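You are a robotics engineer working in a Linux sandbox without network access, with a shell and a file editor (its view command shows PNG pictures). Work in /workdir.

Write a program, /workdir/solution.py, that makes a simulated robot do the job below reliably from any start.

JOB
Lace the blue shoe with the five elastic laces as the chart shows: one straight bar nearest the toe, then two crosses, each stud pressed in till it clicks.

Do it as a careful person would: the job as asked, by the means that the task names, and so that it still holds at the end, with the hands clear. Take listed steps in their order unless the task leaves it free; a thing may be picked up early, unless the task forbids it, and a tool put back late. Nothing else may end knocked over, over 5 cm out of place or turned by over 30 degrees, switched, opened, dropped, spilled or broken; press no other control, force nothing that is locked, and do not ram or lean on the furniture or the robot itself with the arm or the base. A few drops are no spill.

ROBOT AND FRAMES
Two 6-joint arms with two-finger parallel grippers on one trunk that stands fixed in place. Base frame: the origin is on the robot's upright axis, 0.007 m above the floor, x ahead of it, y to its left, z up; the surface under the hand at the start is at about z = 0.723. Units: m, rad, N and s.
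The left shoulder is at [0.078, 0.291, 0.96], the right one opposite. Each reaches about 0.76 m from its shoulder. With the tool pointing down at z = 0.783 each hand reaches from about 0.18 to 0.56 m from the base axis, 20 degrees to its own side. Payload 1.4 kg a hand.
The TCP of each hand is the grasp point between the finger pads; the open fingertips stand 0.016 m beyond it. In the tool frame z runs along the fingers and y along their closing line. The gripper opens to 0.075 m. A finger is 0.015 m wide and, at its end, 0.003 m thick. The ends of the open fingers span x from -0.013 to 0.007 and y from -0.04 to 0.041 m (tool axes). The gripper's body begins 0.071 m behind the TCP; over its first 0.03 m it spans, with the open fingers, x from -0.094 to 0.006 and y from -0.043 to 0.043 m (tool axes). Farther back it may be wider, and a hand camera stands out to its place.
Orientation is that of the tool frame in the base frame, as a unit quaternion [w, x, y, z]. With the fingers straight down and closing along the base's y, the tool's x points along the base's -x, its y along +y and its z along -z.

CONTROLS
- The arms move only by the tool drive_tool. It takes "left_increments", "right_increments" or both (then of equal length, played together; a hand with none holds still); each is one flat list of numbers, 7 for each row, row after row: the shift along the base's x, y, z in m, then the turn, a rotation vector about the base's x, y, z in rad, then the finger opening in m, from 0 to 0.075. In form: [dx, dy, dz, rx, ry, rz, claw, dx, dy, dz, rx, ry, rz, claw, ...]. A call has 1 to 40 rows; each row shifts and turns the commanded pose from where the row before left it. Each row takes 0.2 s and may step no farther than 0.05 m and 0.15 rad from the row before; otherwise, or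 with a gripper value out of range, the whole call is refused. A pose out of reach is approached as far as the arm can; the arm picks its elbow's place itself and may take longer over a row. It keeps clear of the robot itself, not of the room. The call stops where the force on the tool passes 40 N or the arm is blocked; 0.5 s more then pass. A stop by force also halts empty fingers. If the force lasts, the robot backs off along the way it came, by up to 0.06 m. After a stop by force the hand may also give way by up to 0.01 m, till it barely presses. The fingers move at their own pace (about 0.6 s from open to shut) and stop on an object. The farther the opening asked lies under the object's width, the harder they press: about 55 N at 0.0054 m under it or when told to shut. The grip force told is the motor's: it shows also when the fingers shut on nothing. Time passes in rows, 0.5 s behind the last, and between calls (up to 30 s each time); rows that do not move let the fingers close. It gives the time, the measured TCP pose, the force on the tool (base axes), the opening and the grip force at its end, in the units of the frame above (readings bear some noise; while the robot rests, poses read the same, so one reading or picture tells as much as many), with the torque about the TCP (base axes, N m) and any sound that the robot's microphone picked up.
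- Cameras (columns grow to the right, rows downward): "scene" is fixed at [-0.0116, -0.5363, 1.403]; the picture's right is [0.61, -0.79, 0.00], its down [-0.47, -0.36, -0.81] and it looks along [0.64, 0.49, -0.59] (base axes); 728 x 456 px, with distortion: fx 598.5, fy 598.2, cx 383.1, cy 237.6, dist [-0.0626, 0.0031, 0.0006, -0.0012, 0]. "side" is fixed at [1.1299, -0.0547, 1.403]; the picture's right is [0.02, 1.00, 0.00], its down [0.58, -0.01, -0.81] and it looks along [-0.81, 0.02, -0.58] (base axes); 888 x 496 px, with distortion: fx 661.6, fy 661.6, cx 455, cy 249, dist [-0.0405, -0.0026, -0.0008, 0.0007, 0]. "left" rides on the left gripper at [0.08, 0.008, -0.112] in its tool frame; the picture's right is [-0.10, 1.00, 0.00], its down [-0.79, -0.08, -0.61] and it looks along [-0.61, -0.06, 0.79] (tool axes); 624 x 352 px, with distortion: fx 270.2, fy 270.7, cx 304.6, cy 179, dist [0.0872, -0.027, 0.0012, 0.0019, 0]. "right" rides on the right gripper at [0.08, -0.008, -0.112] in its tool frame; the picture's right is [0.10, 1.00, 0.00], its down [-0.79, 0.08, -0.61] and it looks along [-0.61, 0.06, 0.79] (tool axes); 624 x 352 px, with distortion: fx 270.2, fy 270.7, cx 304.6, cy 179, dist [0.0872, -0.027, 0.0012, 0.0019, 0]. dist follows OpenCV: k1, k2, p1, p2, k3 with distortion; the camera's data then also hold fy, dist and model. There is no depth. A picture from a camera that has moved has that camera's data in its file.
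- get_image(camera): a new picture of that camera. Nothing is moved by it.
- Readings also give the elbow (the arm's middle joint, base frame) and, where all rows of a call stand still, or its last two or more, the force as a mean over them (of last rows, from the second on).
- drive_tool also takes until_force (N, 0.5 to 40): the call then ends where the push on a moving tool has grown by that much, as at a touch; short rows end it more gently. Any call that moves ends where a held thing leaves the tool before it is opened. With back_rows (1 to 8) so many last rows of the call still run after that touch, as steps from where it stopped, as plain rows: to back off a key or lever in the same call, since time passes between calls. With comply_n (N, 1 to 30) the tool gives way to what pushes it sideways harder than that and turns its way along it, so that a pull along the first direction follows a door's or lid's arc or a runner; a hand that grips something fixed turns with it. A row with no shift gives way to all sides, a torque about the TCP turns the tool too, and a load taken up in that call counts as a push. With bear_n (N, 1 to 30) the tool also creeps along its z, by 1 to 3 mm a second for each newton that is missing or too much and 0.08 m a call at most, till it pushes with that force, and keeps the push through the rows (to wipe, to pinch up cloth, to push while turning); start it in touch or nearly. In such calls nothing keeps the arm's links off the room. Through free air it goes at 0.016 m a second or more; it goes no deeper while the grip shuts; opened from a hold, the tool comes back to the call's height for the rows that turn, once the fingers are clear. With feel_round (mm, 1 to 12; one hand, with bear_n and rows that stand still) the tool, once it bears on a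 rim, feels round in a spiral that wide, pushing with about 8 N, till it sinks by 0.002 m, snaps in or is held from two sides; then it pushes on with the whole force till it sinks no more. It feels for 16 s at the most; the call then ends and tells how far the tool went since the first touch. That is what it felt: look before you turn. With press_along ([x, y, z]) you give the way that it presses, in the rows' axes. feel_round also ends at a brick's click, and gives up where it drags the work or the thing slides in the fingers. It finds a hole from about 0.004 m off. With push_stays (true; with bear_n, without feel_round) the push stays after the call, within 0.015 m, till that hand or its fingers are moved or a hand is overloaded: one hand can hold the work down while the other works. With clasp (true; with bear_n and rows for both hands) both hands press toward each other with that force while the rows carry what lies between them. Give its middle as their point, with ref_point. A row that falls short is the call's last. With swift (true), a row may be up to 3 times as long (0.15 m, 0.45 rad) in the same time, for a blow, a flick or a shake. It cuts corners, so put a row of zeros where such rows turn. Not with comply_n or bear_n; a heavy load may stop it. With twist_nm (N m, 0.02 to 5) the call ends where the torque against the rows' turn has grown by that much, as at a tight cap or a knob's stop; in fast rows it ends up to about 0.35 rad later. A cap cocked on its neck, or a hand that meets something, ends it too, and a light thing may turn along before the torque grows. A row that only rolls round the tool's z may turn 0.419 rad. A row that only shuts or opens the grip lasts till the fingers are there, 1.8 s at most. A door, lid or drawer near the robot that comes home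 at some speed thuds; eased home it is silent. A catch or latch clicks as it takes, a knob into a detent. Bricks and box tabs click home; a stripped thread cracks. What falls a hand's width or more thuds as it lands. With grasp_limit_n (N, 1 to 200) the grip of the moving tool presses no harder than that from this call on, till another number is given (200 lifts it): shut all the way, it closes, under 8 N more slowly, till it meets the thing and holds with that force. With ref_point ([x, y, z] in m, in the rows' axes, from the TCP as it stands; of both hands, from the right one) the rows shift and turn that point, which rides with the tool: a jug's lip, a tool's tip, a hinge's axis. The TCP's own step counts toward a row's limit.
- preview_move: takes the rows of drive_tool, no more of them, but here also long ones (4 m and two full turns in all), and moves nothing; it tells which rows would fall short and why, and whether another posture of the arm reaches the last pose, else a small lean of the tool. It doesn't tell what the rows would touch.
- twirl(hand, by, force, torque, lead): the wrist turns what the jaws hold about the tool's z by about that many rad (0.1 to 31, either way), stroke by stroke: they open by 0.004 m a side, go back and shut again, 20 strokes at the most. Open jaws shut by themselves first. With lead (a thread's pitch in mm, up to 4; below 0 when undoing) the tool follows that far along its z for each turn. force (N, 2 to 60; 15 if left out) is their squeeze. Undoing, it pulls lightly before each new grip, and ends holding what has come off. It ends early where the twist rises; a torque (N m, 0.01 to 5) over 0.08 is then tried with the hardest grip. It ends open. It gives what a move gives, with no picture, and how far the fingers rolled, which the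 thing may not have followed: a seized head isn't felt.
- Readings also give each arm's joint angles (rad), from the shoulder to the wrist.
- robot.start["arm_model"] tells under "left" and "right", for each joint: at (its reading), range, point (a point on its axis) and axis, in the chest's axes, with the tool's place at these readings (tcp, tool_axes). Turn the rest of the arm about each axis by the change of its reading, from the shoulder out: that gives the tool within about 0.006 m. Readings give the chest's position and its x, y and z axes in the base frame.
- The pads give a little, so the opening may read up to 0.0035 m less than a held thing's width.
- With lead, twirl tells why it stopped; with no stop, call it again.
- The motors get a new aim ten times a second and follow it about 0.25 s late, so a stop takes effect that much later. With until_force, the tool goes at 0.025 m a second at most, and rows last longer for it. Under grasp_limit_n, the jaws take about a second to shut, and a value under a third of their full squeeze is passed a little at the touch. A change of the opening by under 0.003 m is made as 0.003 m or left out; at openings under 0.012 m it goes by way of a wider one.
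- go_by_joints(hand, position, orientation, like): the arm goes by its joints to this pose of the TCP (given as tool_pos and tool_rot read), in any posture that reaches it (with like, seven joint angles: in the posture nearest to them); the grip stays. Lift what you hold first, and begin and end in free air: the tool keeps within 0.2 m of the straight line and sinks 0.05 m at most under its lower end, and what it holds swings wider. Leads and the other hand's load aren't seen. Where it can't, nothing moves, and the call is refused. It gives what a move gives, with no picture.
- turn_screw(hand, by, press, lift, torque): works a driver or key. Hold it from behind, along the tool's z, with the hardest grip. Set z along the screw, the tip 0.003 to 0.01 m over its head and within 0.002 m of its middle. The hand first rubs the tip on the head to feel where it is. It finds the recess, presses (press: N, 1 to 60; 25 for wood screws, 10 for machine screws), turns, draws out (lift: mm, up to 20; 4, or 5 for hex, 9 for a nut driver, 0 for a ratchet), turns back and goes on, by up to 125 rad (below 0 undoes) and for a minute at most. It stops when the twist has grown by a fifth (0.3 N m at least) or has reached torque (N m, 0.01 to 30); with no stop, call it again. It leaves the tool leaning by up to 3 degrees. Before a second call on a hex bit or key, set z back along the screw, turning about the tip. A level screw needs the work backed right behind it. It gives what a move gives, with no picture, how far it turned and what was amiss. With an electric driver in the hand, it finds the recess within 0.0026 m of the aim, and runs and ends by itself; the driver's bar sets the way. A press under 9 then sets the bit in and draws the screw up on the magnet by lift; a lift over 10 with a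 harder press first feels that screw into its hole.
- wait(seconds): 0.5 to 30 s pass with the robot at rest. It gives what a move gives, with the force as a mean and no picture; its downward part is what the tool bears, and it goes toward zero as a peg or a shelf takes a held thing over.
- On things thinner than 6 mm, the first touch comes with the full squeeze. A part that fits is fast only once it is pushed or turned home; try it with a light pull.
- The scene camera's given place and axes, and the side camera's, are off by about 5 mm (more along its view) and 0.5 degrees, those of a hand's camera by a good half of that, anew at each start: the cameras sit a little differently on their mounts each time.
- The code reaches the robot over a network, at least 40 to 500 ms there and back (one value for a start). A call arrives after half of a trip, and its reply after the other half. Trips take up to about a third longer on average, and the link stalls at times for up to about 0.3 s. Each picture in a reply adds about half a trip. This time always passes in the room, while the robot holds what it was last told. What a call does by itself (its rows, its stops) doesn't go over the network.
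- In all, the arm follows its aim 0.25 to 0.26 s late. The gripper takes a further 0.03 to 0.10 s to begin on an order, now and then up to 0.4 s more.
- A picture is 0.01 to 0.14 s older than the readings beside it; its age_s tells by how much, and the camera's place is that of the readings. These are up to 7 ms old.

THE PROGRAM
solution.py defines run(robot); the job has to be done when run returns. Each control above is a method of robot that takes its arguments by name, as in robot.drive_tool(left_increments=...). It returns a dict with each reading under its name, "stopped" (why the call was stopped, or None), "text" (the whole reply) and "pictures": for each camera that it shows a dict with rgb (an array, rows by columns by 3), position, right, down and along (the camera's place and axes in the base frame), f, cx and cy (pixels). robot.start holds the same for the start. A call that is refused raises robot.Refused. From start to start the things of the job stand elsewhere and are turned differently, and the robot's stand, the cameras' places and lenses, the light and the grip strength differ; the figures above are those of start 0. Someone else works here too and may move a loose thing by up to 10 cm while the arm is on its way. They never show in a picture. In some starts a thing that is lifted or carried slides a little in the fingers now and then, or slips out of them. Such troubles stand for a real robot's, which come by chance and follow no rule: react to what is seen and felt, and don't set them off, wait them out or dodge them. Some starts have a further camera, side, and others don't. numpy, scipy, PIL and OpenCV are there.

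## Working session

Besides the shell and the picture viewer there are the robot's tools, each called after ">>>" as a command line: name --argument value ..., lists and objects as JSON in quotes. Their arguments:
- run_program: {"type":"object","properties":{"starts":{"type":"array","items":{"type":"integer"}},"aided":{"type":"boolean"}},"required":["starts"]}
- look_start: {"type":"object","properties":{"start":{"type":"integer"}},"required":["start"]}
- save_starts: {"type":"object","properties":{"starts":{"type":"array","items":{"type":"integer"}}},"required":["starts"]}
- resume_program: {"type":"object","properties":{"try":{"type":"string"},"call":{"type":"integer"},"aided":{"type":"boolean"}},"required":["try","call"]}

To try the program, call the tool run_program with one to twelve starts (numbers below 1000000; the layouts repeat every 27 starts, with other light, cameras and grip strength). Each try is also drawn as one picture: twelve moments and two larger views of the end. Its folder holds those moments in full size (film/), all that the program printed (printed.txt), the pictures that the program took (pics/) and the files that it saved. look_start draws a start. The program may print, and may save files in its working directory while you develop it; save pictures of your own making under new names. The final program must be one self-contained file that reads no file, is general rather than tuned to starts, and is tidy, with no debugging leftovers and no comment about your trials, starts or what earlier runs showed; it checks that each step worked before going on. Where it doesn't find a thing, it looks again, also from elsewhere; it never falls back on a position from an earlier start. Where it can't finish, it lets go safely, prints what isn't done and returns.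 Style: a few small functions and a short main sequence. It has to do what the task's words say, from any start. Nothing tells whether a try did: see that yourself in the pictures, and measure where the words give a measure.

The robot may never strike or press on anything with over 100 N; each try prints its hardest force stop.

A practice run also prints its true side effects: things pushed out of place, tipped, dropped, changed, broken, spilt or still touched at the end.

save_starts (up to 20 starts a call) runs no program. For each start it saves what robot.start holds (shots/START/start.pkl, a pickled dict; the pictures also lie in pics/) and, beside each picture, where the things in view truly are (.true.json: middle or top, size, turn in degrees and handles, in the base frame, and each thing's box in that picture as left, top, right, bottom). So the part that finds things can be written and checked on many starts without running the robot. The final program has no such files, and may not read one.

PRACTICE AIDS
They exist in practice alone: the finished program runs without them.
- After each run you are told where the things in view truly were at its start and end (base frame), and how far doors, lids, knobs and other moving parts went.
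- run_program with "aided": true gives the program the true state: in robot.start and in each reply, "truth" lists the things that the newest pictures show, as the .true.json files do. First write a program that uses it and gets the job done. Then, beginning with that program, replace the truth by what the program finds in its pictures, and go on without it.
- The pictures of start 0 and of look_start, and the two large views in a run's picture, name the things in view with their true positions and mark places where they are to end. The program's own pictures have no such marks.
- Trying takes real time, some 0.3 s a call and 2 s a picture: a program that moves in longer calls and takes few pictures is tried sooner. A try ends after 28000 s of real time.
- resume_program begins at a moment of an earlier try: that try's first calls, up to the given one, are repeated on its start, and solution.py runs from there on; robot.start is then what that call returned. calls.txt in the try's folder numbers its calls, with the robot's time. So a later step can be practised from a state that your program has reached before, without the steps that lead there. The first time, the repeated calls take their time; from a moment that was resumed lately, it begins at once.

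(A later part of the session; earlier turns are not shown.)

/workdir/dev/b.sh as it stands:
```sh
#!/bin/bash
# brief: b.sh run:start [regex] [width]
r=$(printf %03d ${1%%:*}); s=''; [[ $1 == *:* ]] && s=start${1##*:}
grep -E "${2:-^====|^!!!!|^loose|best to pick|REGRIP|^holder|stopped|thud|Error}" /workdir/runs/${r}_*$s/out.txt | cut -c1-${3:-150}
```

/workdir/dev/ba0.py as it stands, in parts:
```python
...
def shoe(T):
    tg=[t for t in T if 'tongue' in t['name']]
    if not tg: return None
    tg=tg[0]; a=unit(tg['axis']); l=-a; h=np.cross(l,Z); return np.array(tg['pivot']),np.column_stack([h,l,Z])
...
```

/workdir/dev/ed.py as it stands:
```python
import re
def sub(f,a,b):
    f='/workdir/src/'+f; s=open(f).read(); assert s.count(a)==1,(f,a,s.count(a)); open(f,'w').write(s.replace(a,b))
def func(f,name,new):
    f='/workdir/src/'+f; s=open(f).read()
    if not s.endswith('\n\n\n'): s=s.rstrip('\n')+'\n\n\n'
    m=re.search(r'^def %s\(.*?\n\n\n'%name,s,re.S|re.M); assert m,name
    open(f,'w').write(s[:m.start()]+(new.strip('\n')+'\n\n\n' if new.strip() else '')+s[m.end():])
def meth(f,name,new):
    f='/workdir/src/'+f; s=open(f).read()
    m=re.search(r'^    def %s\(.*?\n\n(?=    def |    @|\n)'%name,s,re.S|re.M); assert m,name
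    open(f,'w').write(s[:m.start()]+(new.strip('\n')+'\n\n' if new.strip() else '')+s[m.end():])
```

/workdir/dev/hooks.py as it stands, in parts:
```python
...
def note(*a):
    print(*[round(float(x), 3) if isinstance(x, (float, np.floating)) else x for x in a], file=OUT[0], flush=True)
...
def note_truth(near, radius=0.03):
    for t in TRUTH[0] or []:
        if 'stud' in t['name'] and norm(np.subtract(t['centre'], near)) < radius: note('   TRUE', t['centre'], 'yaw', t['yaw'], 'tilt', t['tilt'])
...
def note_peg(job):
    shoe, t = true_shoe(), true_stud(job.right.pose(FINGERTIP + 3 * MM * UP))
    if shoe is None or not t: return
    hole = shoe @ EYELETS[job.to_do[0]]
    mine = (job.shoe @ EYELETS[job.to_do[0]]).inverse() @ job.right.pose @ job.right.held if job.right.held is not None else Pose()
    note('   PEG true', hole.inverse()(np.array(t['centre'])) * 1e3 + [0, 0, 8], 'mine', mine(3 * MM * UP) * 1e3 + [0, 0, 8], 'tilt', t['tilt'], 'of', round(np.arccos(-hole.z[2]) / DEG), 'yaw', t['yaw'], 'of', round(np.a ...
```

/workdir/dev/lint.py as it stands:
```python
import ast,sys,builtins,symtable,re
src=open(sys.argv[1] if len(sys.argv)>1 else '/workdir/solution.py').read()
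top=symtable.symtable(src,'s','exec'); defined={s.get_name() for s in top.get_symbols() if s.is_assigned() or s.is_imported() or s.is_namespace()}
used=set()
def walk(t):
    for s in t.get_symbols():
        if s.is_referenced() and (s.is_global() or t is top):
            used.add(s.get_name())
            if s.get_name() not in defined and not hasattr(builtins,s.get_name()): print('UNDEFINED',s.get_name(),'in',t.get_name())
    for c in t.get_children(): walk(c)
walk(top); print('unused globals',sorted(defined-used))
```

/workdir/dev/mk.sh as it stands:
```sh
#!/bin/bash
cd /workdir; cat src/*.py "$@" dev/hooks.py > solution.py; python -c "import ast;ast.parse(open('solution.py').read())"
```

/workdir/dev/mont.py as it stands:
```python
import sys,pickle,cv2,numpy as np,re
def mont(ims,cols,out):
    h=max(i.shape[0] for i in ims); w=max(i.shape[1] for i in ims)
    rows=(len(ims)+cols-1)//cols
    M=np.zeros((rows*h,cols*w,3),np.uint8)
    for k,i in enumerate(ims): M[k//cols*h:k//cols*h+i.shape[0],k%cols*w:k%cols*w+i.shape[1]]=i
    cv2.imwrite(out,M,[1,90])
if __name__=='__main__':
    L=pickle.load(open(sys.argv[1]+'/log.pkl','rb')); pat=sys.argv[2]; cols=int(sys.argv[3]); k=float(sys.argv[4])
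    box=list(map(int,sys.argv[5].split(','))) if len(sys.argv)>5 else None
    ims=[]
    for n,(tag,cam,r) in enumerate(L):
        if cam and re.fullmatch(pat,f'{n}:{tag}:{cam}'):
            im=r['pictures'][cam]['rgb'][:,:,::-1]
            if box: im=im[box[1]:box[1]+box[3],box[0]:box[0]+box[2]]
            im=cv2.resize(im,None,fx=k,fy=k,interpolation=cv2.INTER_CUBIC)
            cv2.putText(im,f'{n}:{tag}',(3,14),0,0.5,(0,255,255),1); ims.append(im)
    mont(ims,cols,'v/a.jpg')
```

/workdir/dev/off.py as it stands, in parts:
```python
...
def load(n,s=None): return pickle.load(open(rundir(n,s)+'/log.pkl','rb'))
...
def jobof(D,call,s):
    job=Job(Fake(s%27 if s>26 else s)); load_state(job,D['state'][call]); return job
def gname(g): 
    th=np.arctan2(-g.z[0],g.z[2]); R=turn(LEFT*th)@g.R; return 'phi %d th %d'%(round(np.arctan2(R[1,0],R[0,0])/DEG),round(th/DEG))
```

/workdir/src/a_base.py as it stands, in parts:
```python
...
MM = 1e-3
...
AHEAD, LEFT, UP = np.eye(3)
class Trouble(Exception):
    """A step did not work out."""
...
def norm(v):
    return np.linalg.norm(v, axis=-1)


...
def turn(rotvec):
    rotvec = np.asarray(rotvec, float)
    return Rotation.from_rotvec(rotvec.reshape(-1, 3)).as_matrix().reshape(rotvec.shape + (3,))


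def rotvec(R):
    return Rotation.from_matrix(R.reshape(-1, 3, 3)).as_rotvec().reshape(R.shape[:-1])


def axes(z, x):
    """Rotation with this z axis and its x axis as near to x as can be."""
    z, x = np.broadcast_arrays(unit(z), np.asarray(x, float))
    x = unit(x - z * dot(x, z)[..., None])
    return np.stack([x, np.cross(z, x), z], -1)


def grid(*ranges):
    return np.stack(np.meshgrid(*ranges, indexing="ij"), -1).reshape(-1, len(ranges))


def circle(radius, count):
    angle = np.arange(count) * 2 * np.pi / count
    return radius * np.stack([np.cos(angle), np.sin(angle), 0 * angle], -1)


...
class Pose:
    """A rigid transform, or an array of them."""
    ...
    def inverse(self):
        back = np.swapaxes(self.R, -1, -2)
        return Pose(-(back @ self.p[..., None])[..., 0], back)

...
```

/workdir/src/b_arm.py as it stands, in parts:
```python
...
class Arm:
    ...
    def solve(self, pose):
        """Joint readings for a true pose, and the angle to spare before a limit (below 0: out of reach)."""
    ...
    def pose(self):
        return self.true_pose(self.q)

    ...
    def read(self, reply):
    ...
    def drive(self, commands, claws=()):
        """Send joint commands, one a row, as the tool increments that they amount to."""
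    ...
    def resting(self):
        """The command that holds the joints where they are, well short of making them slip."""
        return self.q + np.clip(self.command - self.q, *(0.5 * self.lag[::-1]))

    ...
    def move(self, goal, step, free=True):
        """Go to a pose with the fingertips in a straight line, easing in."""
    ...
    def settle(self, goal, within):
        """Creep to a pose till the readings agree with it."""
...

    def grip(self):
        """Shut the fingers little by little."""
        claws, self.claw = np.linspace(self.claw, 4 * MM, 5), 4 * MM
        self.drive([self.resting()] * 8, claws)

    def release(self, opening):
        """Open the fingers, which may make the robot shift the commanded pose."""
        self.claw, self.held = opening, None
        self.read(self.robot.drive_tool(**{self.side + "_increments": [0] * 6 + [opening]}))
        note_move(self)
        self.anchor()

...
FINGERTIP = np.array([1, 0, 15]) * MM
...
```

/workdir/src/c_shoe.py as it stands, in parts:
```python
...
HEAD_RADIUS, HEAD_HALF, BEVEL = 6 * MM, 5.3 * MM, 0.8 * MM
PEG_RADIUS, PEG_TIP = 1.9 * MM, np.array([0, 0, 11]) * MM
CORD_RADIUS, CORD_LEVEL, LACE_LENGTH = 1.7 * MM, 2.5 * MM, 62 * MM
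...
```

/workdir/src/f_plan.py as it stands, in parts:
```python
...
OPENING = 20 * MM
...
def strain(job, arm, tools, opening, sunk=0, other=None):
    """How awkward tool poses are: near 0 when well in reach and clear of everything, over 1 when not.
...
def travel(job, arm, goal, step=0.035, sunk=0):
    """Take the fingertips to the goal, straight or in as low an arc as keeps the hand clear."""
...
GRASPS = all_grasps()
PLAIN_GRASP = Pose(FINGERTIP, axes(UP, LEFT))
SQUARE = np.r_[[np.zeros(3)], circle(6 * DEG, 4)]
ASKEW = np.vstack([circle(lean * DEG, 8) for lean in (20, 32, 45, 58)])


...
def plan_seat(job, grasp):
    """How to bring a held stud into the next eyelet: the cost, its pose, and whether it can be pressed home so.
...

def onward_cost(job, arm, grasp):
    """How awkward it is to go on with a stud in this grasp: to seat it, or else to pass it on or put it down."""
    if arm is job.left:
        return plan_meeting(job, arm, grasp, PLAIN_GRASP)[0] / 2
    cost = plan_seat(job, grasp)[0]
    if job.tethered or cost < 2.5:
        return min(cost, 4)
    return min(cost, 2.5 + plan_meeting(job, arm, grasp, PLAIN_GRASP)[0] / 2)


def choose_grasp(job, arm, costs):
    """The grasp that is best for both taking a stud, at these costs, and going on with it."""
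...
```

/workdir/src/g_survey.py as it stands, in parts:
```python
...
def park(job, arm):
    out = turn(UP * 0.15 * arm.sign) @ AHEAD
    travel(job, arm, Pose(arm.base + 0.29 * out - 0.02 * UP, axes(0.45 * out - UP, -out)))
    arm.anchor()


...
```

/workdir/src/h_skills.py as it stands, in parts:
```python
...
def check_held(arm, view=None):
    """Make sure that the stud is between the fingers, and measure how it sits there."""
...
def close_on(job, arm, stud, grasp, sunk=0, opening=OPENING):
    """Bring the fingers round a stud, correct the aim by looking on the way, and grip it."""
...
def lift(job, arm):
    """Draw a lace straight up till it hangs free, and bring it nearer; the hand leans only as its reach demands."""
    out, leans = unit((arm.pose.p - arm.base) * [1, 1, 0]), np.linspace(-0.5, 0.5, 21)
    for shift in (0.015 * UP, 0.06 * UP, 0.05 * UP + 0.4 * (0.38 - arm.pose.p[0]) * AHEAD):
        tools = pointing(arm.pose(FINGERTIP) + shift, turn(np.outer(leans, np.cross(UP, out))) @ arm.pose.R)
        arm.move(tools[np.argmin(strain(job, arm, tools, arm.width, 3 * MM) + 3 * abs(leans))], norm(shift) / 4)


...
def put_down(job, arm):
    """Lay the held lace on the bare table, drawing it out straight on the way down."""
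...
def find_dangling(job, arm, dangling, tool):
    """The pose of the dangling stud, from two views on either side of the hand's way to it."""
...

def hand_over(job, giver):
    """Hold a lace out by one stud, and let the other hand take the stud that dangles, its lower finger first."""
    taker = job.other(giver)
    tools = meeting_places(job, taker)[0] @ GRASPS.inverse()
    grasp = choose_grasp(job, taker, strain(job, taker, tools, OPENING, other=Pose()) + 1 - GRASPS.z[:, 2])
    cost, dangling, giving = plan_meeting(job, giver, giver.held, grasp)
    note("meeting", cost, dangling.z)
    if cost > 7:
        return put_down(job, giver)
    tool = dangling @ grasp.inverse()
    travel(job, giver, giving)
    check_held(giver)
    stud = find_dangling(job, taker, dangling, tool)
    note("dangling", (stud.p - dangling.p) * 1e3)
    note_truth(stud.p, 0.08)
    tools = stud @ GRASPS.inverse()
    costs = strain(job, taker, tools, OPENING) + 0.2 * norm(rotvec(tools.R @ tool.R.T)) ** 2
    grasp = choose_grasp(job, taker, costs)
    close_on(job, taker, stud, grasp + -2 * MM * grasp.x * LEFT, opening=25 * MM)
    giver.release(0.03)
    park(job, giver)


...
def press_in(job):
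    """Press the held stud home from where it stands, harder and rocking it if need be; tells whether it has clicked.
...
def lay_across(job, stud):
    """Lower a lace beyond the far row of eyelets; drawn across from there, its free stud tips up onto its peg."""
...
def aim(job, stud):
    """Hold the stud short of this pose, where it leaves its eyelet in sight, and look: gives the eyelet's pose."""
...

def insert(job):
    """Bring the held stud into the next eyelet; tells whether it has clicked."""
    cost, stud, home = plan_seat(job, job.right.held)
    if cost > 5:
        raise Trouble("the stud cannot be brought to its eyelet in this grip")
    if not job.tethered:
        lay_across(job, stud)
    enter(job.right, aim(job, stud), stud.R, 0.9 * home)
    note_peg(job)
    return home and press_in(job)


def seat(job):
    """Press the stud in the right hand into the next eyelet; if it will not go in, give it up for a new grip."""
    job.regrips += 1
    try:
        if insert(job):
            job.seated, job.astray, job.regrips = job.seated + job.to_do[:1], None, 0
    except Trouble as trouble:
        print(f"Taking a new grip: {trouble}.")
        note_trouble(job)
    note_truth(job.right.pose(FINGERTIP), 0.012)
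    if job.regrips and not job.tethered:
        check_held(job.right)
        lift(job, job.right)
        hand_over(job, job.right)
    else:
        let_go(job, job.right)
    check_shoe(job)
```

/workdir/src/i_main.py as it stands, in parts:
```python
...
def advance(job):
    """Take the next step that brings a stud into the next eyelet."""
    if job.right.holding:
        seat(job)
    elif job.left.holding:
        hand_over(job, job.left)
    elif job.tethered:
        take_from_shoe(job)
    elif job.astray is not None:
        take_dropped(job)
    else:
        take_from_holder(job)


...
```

View /workdir/v/a.jpg

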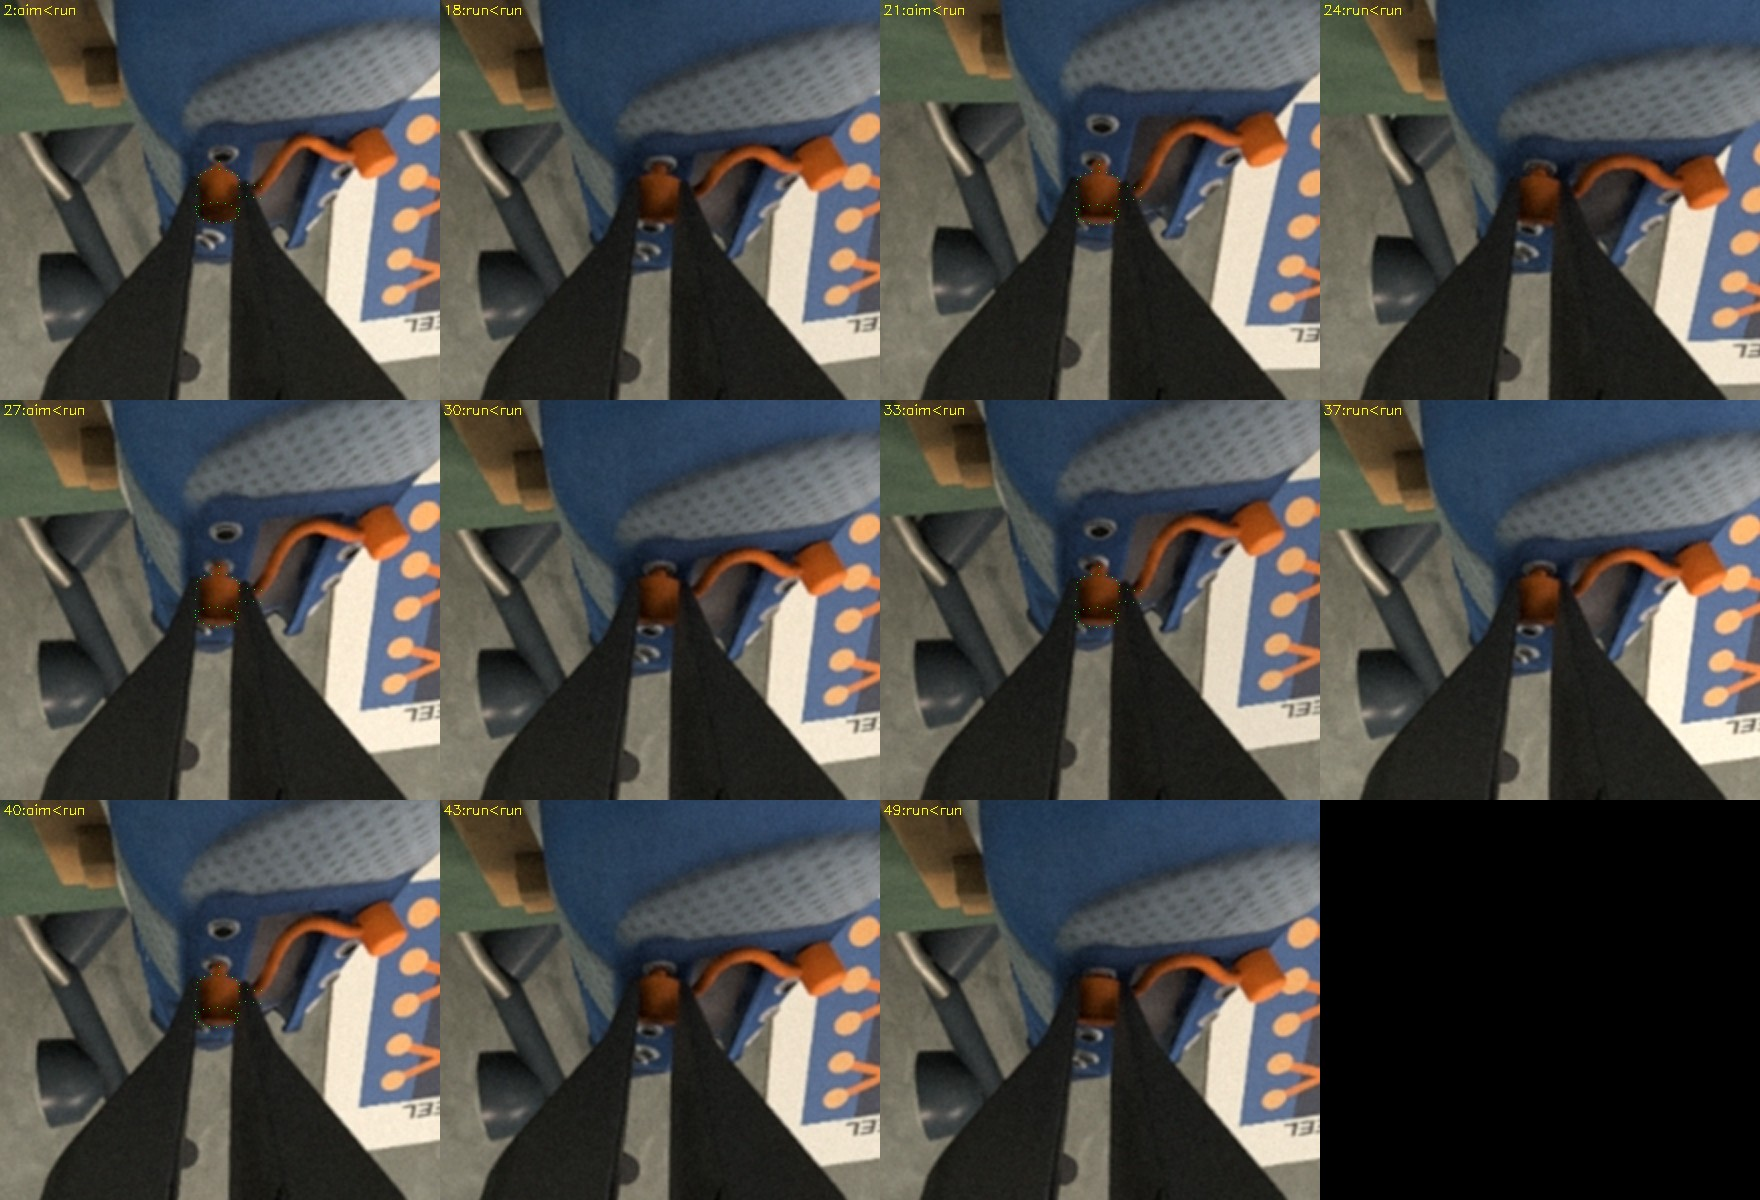

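```bash
cd /workdir && for f in runs/037_start40 runs/034_start40 runs/034_start34; do grep -B2 "^held" $f/out.txt | grep -E "^  \[" | sed -E 's/.*\[([0-9]+)\] (.) t=([0-9.]+).* w ([0-9.]+) ([0-9.]+).*/\2\5/' | tr '\n' ' '; echo; done; sed -n '/\[17[7-9]\]/,/\[180\]/p' runs/037_start40/out.txt | cut -c1-150; awk '/==== STATE 578/,/==== STATE 642/' runs/037_start40/out.txt | grep -E "^spot|^loose|^find_stud|ERR|!!!!|best to take" | cut -c1-170; python dev/show.py 37 579-590 half 4
```

```text
l48.6 l49.0 r46.0 r46.1 r49.5 r49.7 r19.4 r20.0 r50.4 r49.4 l50.0 l49.6 r46.5 r46.5 r27.7 r27.2 r47.7 r48.4 l49.8 l49.4 r25.6 r26.3 r48.0 r48.2 r49.0 r48.5 l49.7 l49.9 r48.5 r48.4 r47.6 
l56.1 l55.8 r55.9 r55.8 r55.6 r55.6 l55.9 l56.1 r55.9 r56.1 r56.1 r55.7 l56.4 l56.2 r56.0 r55.5 r56.3 r56.3 r55.9 r55.9 l56.1 l56.2 r56.0 r55.9 r56.3 r55.9 r55.9 r55.7 r56.1 r56.0 r56.2 r55.9 r56.0 r56.1 r55.9 
l50.9 l51.2 r51.0 r51.0 r51.0 r51.5 r52.0 r51.0 r50.9 l50.8 l50.9 r51.2 r51.2 r50.8 r50.6 r50.8 r51.3 l51.0 l51.0 r51.3 r50.8 r51.2 r51.1 l51.0 l51.4 r51.1 r51.1 r51.4 r51.1 l51.0 l50.8 r51.3 r50.7 
  [177] r t=415.5 lag [-11  25 -21  12  21  -6] F [-9.9, -1.5, 0.3] w 0.02 0.2  
settle [-0.1   1.41  1.01] [ 0.76  0.24  5.27 -3.03 -1.28 -0.1 ]
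  [178] r t=417.1 lag [ -5  14 -23  11  22  -6] F [-7.3, -0.3, -1.1] w 0.02 0.1  
settle [0.06 1.47 0.48] [ 1.15 -0.6   4.65 -0.78 -1.45 -0.03]
  [179] r t=418.7 lag [-11  13 -24   9  22  -6] F [-4.2, 0.2, -0.7] w 0.02 0.1  
settle [-0.33  0.83  0.51] [ 0.82 -1.05  4.77 -4.43 -1.23 -0.01]
  [180] r t=426.1 lag [ -7  13 -11   3  11  -6] F [-3.0, -0.7, 0.0] w 0.01 19.4  
spot [387.87  -1.57 740.63] 0.522
spot [447.64 -11.01 728.05] 0.501
spot [438.2   -4.72 737.48] 0.498
spot [397.3   -7.87 728.05] 0.47
spot [385.51  -1.24 736.92] 0.439
spot [378.76   0.79 747.71] 0.265
find_stud [([0.8, 0.6, -0.0], 0.58), ([0.8, 0.6, -0.1], 0.56), ([-0.6, 0.1, 0.8], 0.52), ([0.7, 0.6, 0.5], 0.5), ([-0.3, 0.4, 0.9], 0.5)]
loose [-157.81  294.97  -75.29] [ 0.65  0.76 -0.01] [ 0.37 -0.31  0.87] 0.58
find_stud [([0.1, -0.8, -0.6], 0.3), ([0.8, 0.6, 0.0], 0.25), ([0.8, 0.6, 0.0], 0.25), ([0.8, 0.6, 0.1], 0.21), ([0.1, -0.9, -0.5], 0.21)]
loose [-161.66  294.66  -69.57] [ 0.33 -0.76 -0.56] [0.91 0.1  0.4 ] 0.3
spot [386.18  -1.91 739.62] 0.404
find_stud [([0.5, -0.8, -0.4], 0.61), ([0.5, -0.8, -0.3], 0.61), ([0.8, 0.6, -0.0], 0.59), ([0.8, 0.6, -0.2], 0.58), ([0.8, 0.6, -0.0], 0.58)]
loose [-156.43  293.84  -72.35] [ 0.69 -0.62 -0.37] [0.54 0.1  0.84] 0.612
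!!!! TROUBLE the loose stud cannot be made out find_loose<take_dropped<advance<lace
spot [394.16  -7.87 731.19] 0.524
spot [435.06  -4.72 743.78] 0.516
spot [384.72   1.57 746.92] 0.505
spot [447.64 -11.01 728.05] 0.492
spot [387.75  -2.13 739.62] 0.451
spot [378.99  -0.11 747.71] 0.259
find_stud [([0.8, 0.6, 0.1], 0.6), ([0.8, 0.6, 0.1], 0.57), ([0.6, -0.7, -0.4], 0.5), ([-0.8, -0.4, -0.5], 0.5), ([-0.6, 0.2, 0.8], 0.49)]
loose [-156.55  293.34  -73.34] [0.61 0.79 0.07] [ 0.36 -0.35  0.86] 0.604
find_stud [([0.2, -0.7, -0.7], 0.21), ([0.9, -0.3, 0.4], 0.2), ([0.1, 0.9, -0.4], 0.13), ([0.2, -0.8, -0.6], 0.12), ([0.5, -0.3, -0.8], 0.12)]
loose [-160.98  293.48  -70.3 ] [ 0.34 -0.64 -0.69] [0.94 0.18 0.3 ] 0.207
spot [386.4   -2.13 738.94] 0.44
spot [378.31  -0.11 747.71] 0.261
find_stud [([0.8, 0.6, -0.1], 0.71), ([0.8, 0.7, -0.0], 0.71), ([0.8, 0.6, -0.1], 0.71), ([0.6, -0.6, -0.4], 0.65), ([0.5, -0.1, 0.8], 0.62)]
loose [-156.58  293.66  -74.36] [ 0.59  0.81 -0.05] [ 0.46 -0.28  0.84] 0.711
   ERR true-believed [-1.13 -7.17 -1.3 ] tilt 90 vs 87
   best to take hold of the stud 10.568
!!!! TROUBLE there is no room to take hold of the stud best_of<choose_grasp<take_loose<take_dropped<advance<lace
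5
```

View /workdir/v/a.jpg

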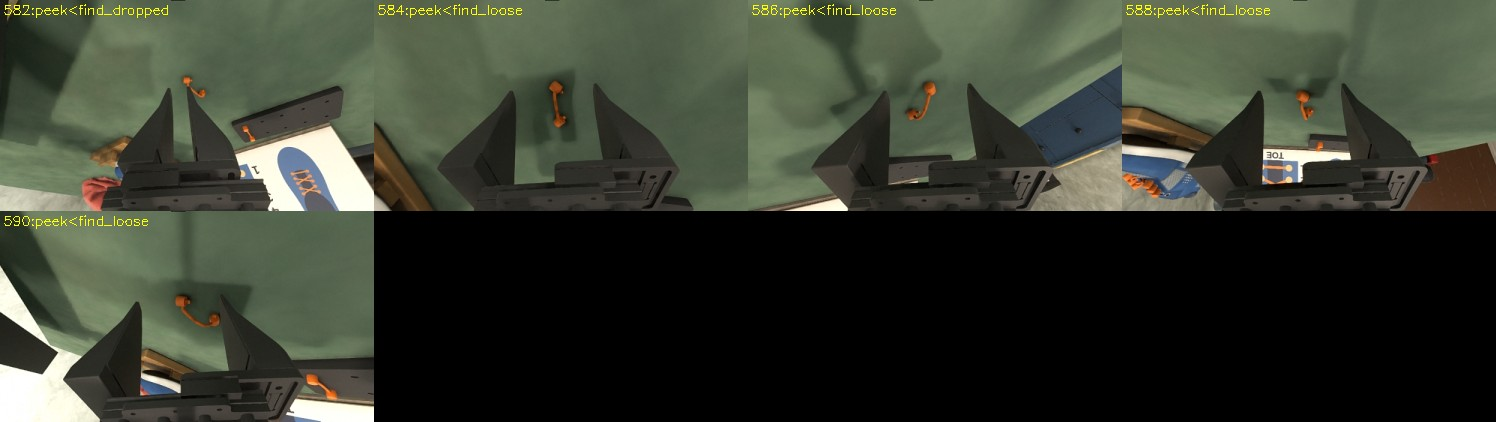

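```bash
cd /workdir && python - <<'E'
exec(open('/workdir/dev/ed.py').read())
meth('b_arm.py','grip','''
    def grip(self):
        """Bring the fingers up to a stud little by little, then shut them."""
        claws, self.claw = np.linspace(self.claw, 2 * HEAD_RADIUS, 3), 0
        self.drive([self.resting()] * 6, claws)
''')
func('f_plan.py','meeting_places','''
def meeting_places(job):
    """Poses in which a stud may dangle for the right hand to take it, the handiest first."""
    return Pose([0.45, 0.2, job.holder.p[2] + 0.155], axes(grid([0.1, 0.7, 1.6], [1], [0.1]), UP))
''')
func('f_plan.py','plan_meeting','''
def plan_meeting(job, held, grasp):
    """How to hold a lace out for the right hand's grasp: the cost, the dangling stud's pose and the left hand's."""
    dangling = meeting_places(job)
    bends = np.vstack([circle(bend, 24) for bend in (0.1, 0.6, 1.1, 1.5)])
    lifts = UP * (LACE_LENGTH - 0.004 * norm(bends)[:, None] ** 2) - 0.01 * np.cross(UP, bends)
    tools = Pose(dangling.p[:, None] + lifts, turn(bends) @ axes(dangling.z * [1, 1, 0], -UP)[:, None]) @ held.inverse()
    costs = np.array([strain(job, job.left, tools[k], 0.03, other=taking) + 0.5 * (1 + tools.z[k] @ taking.z)
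                      + strain(job, job.right, taking + np.outer([0, -0.05], taking.z), OPENING, other=Pose()).sum()
                      + 0.5 * abs(bends @ dangling.z[k]) + 0.8 * (k > 0)
                      for k, taking in enumerate(dangling @ (grasp @ FROM_BELOW).inverse())])
    k, bend = np.unravel_index(costs.argmin(), costs.shape)
    return costs.min(), dangling[k], tools[k, bend]
''')
func('f_plan.py','onward_cost','''
def onward_cost(job, arm, grasp):
    """How awkward it is to go on with a stud in this grasp; at worst it has to be put down again."""
    return min(plan_meeting(job, grasp, PLAIN_GRASP)[0] / 2 if arm is job.left else plan_seat(job, grasp)[0], 4)
''')
sub('f_plan.py','''PLAIN_GRASP = Pose(FINGERTIP, axes(UP, LEFT))
''','''PLAIN_GRASP = Pose(FINGERTIP, axes(UP, LEFT))
# A dangling stud is met from a little below, so that the upper finger does not push its cord away.
FROM_BELOW = Pose(MM * np.array([-2, 0, -1]), turn(-0.14 * LEFT))
''')
func('h_skills.py','hand_over','''
def hand_over(job):
    """Hold a lace out by one stud with the left hand, and let the right hand take the stud that dangles."""
    left, right = job.left, job.right
    tools = meeting_places(job)[0] @ (GRASPS @ FROM_BELOW).inverse()
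    grasp = choose_grasp(job, right, strain(job, right, tools, OPENING, other=Pose()) + 1 - GRASPS.z[:, 2])
    cost, dangling, giving = plan_meeting(job, left.held, grasp)
    note("meeting", cost, dangling.z)
    if cost > 7:
        return put_down(job, left)
    tool = dangling @ (grasp @ FROM_BELOW).inverse()
    travel(job, left, giving)
    check_held(left)
    stud = find_dangling(job, right, dangling, tool)
    note("dangling", (stud.p - dangling.p) * 1e3)
    note_truth(stud.p, 0.08)
    tools = stud @ (GRASPS @ FROM_BELOW).inverse()
    costs = strain(job, right, tools, OPENING) + 0.2 * norm(rotvec(tools.R @ tool.R.T)) ** 2
    close_on(job, right, stud, choose_grasp(job, right, costs) @ FROM_BELOW, opening=25 * MM)
    left.release(0.03)
    park(job, left)
''')
func('h_skills.py','enter','''
def enter(arm, hole, R):
    """Set the held stud's peg into the hole; tells whether the readings show it in the middle."""
    tool = Pose(hole.p, R) @ Pose(-PEG_TIP) @ arm.held.inverse()
    for allowed in (1.4 * MM, 1.8 * MM, 2.2 * MM):
        arm.settle(tool + -0.004 * hole.z, 1.2 * MM)
        arm.move(tool + 0.006 * hole.z, 0.002, free=False)
        off = (arm.pose(FINGERTIP) - tool(FINGERTIP)) @ hole.R
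        note("entered", off * 1e3)
        if norm(off[:2]) < allowed:
            return True
    return False
''')
func('h_skills.py','insert','''
def insert(job):
    """Bring the held stud into the next eyelet; tells whether it has clicked."""
    arm = job.right
    cost, stud, home = plan_seat(job, arm.held)
    if cost > 5:
        raise Trouble("the stud cannot be brought to its eyelet in this grip")
    if not job.tethered:
        lay_across(job, stud)
    for last in (False, False, True):
        entered = enter(arm, aim(job, stud), stud.R) or last
        note_peg(job)
        if entered and home and press_in(job):
            return True
        if job.tethered and entered and (last or not home):
            break
        arm.move(arm.pose + -0.012 * stud.z, 0.003, free=False)
    return False
''')
sub('h_skills.py','''        check_held(job.right)
        lift(job, job.right)
        hand_over(job, job.right)
''','''        check_held(job.right)
        lift(job, job.right)
        put_down(job, job.right)
''')
sub('i_main.py','hand_over(job, job.left)','hand_over(job)')
E
dev/mk.sh; python dev/lint.py; python - <<'E'
exec(open('/workdir/dev/off.py').read())
D=load(37); job=jobof(D,511,40); right=job.right; job.left.width=0.01
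tools = meeting_places(job)[0] @ (GRASPS @ FROM_BELOW).inverse()
grasp = choose_grasp(job, right, strain(job, right, tools, OPENING, other=Pose()) + 1 - GRASPS.z[:, 2])
c,d,g=plan_meeting(job, job.left.held, grasp); t=d@(grasp@FROM_BELOW).inverse()
print(gname(grasp),c,d.z,t.z,right.solve(t),right.solve(t+-0.05*t.z),(t(FINGERTIP)-d.p)*1e3)
E
```

```text
UNDEFINED SAVED in note_resume
unused globals ['contextlib', 'time']
   best to take hold of the stud 0.197
phi -135 th 15 0.7876545121318115 [0.1  0.99 0.1 ] [0.28 0.96 0.05] (array([ 0.83,  0.89,  1.81, -1.22,  1.12, -0.74]), np.float64(0.31529010215958775)) (array([ 0.77,  0.81,  2.04, -1.36,  1.06, -0.74]), np.float64(0.17340050369797)) [-0.21 -0.26  2.18]
```

```bash
cd /workdir && python - <<'E'
exec(open('/workdir/dev/off.py').read())
D=load(37); job=jobof(D,511,40); right=job.right; job.left.width=0.01
print(gname(job.left.held))
res=[]
for x in (0.42,0.46,0.5,0.54):
 for y in (0.15,0.2,0.25):
  for h in (0.155,0.2,0.24,0.28):
   for px in (-0.1,0.1,0.3):
    def meeting_places(job): return Pose([x, y, job.holder.p[2] + h], axes(grid([px], [1], [0.1]), UP))
    c,d,g=plan_meeting(job, job.left.held, PLAIN_GRASP); t=d@(PLAIN_GRASP@FROM_BELOW).inverse()
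    res.append((round(c,2),x,y,h,px,right.solve(t)[1].round(2),right.solve(t+-0.05*t.z)[1].round(2),job.left.solve(g)[1].round(2),g.z.round(1).tolist()))
for r in sorted(res)[:14]: print(*r)
print([r for r in res if r[1:5]==(0.46,0.2,0.155,0.1)])
E
```

```text
phi 180 th -40
1.23 0.46 0.25 0.155 0.1 0.28 0.17 0.25 [0.1, -0.6, -0.8]
1.35 0.5 0.2 0.155 0.1 0.23 0.15 0.29 [0.1, -0.6, -0.8]
1.49 0.42 0.25 0.155 -0.1 0.18 0.13 0.48 [0.3, -0.5, -0.8]
1.59 0.5 0.25 0.2 0.3 0.35 0.26 0.28 [0.2, -0.6, -0.8]
1.63 0.5 0.25 0.155 0.3 0.35 0.21 0.3 [0.2, -0.6, -0.8]
1.71 0.5 0.2 0.24 0.3 0.33 0.2 0.22 [0.2, -0.6, -0.8]
1.76 0.46 0.25 0.2 0.3 0.34 0.15 0.29 [0.2, -0.6, -0.8]
1.78 0.46 0.25 0.24 0.3 0.36 0.22 0.15 [0.2, -0.6, -0.8]
1.79 0.5 0.2 0.2 0.3 0.31 0.13 0.4 [0.2, -0.6, -0.8]
1.83 0.42 0.25 0.28 0.1 0.3 0.27 0.33 [0.4, -0.5, -0.8]
1.85 0.42 0.25 0.2 0.1 0.29 0.1 0.1 [0.1, -0.6, -0.8]
1.94 0.42 0.25 0.24 0.3 0.31 0.13 0.17 [0.2, -0.6, -0.8]
1.95 0.5 0.25 0.24 0.3 0.35 0.33 0.1 [0.2, -0.6, -0.8]
1.97 0.42 0.25 0.24 0.1 0.3 0.18 0.49 [0.4, -0.5, -0.8]
[(np.float64(5.19), 0.46, 0.2, 0.155, 0.1, np.float64(0.19), np.float64(0.01), np.float64(0.36), [0.1, -0.6, -0.8])]
```

```bash
cd /workdir && dev/b.sh 37 "^meeting" | tr '\n' ' '; python - <<'E'
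exec(open('/workdir/dev/ed.py').read())
sub('f_plan.py','turn(-0.14 * LEFT)','turn(-0.1 * LEFT)')
sub('f_plan.py','Pose([0.45, 0.2, job.holder.p[2] + 0.155], axes(grid([0.1, 0.7, 1.6], [1], [0.1]), UP))','Pose([0.47, 0.24, job.holder.p[2] + 0.155], axes(grid([0.15, 0.7, 1.6], [1], [0.1]), UP))')
exec(open('/workdir/dev/off.py').read())
for r,s,c in [(37,40,511),(37,40,66)]:
    D=load(r,s); job=jobof(D,c,s); right=job.right; job.left.width=0.01
    tools = meeting_places(job)[0] @ (GRASPS @ FROM_BELOW).inverse()
    grasp = choose_grasp(job, right, strain(job, right, tools, OPENING, other=Pose()) + 1 - GRASPS.z[:, 2])
    c,d,g=plan_meeting(job, job.left.held, grasp); t=d@(grasp@FROM_BELOW).inverse()
    print(gname(grasp),c,d.z,t.z,right.solve(t),right.solve(t+-0.05*t.z),job.left.solve(g)[1],plan_seat(job,grasp)[0],plan_seat(job,PLAIN_GRASP)[0],plan_seat(job,PLAIN_GRASP@Pose(R=turn(UP*np.pi)))[0])
E
```

```text
meeting 2.089 [ 0.1   0.99 -0.1 ] meeting 1.524 [ 0.1   0.99 -0.1 ] meeting 1.562 [ 0.1   0.99 -0.1 ] meeting 1.369 [ 0.1   0.99 -0.1 ] meeting 32.403 [ 0.85 -0.53 -0.05]    best to take hold of the stud 0.095
phi -135 th 5 0.8024264075379209 [0.15 0.98 0.1 ] [0.21 0.97 0.14] (array([ 0.83,  1.08,  1.52, -1.22,  1.05, -0.7 ]), np.float64(0.31803369448958296)) (array([ 0.77,  1.  ,  1.76, -1.38,  1.  , -0.69]), np.float64(0.1521968300500971)) 0.32502547007803795 0.07255970313637837 0.13778379655536252 0.07521766267018398
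   best to take hold of the stud 0.046
phi -165 th 5 0.44960381264964844 [0.15 0.98 0.1 ] [0.17 0.98 0.11] (array([ 0.78,  1.07,  1.45, -1.12,  0.96, -0.18]), np.float64(0.41505423033161293)) (array([ 0.72,  0.98,  1.69, -1.28,  0.9 , -0.17]), np.float64(0.25717232016672775)) 0.33540275410897435 0.03495797549285961 1.1809048603185504 0.020457595302563573
```

```bash
cd /workdir && python - <<'E'
exec(open('/workdir/dev/ed.py').read())
sub('h_skills.py','''    grasp = choose_grasp(job, right, strain(job, right, tools, OPENING, other=Pose()) + 1 - GRASPS.z[:, 2])
''','''    oddness = 2 - GRASPS.z[:, 2] - abs(GRASPS.x[:, 1])
    grasp = choose_grasp(job, right, strain(job, right, tools, OPENING, other=Pose()) + oddness)
''')
sub('h_skills.py','''    costs = strain(job, right, tools, OPENING) + 0.2 * norm(rotvec(tools.R @ tool.R.T)) ** 2
''','''    costs = strain(job, right, tools, OPENING) + 0.2 * norm(rotvec(tools.R @ tool.R.T)) ** 2 + oddness
''')
exec(open('/workdir/dev/off.py').read())
for r,s,c in [(37,40,511),(37,40,66),(37,40,364)]:
    D=load(r,s); job=jobof(D,c,s); right=job.right; job.left.width=0.01
    tools = meeting_places(job)[0] @ (GRASPS @ FROM_BELOW).inverse()
    grasp = choose_grasp(job, right, strain(job, right, tools, OPENING, other=Pose()) + 2 - GRASPS.z[:, 2]- abs(GRASPS.x[:, 1]))
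    c,d,g=plan_meeting(job, job.left.held, grasp); t=d@(grasp@FROM_BELOW).inverse()
    print(gname(grasp),c,d.z,t.z,right.solve(t),right.solve(t+-0.05*t.z)[1],job.left.solve(g)[1],plan_seat(job,grasp)[0])
E
cat > dev/pr.py <<'E'
import sys,glob,re,numpy as np
def nums(l): return [float(x) for x in re.findall(r'-?\d+\.?\d*(?:e[-+]\d+)?',l)]
for r in sys.argv[1:]:
  r,_,s=r.partition(':')
  for d in sorted(glob.glob(f'/workdir/runs/{int(r):03d}_*'+s)):
    row=None; held=None
    for l in list(open(d+'/out.txt'))+['====']:
        if l.startswith('held'): held=nums(l)
        if l.startswith(('aim','====')) and row: print(row); row=None
        if l.startswith('aim'):
            f=re.findall(r'\[(.*?)\]',l); n=0
            row='%s e%s%s d(%s) th%d z%.0f sc%.1f'%(d.split('start')[-1],l.split()[1],'*' if float(l.split()[1]) in nums(f[0]) else '',' '.join('%.0f'%x for x in nums(f[1])),np.degrees(np.arctan2(-held[3],held[5])),held[2],held[6])
        if row and l.startswith('entered'): row+=' E(%.0f %.0f %.1f)'%tuple(nums(l)); n=1
        if row and 'PEG' in l and n==1: row+=' T(%.0f %.0f %.0f)'%tuple(nums(l)[:3]); n=2
        if row and 'snap' in l: row+=' SNAP'
        if row and l.startswith('pressed'): row+=' |%.0f %.0f %.0f'%tuple(nums(l)[2:]) if row.count('|')<4 else '+'
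        if row and l.startswith('shoe'):
            m=nums(re.findall(r'\[(.*?)\]',l)[2])[:2]
            if np.hypot(*m)>1.5: row+=' shoe(%.0f %.0f)'%tuple(m)
E
sed -i 's/print(row); row=None/print(row.replace("-0 ","0 ").replace("-0)","0)")); row=None/' dev/pr.py; dev/mk.sh; python dev/lint.py
```

```text
   best to take hold of the stud 0.145
phi 90 th -5 1.449131460894375 [0.15 0.98 0.1 ] [0.23 0.95 0.2 ] (array([ 0.72,  1.36,  1.13, -1.19,  0.98,  1.72]), np.float64(0.3417471343757834)) 0.15065639576132206 0.32502547007803795 0.1446214569322869
   best to take hold of the stud 0.142
phi -105 th 5 2.5511577424677783 [0.15 0.98 0.1 ] [0.23 0.96 0.17] (array([ 0.86,  1.15,  1.51, -1.32,  1.11, -1.21]), np.float64(0.21464903418621728)) 0.03672755497349578 0.33540275410897435 0.021710724530545535
   best to take hold of the stud 0.233
phi -105 th 0 3.69078754689414 [0.57 0.82 0.08] [0.56 0.81 0.18] (array([ 1.  ,  1.15,  1.51, -1.3 ,  1.62, -1.32]), np.float64(0.23883065288155492)) 0.045246151454283456 0.11785999218057008 0.09200234284184833
UNDEFINED SAVED in note_resume
unused globals ['contextlib', 'time']
```

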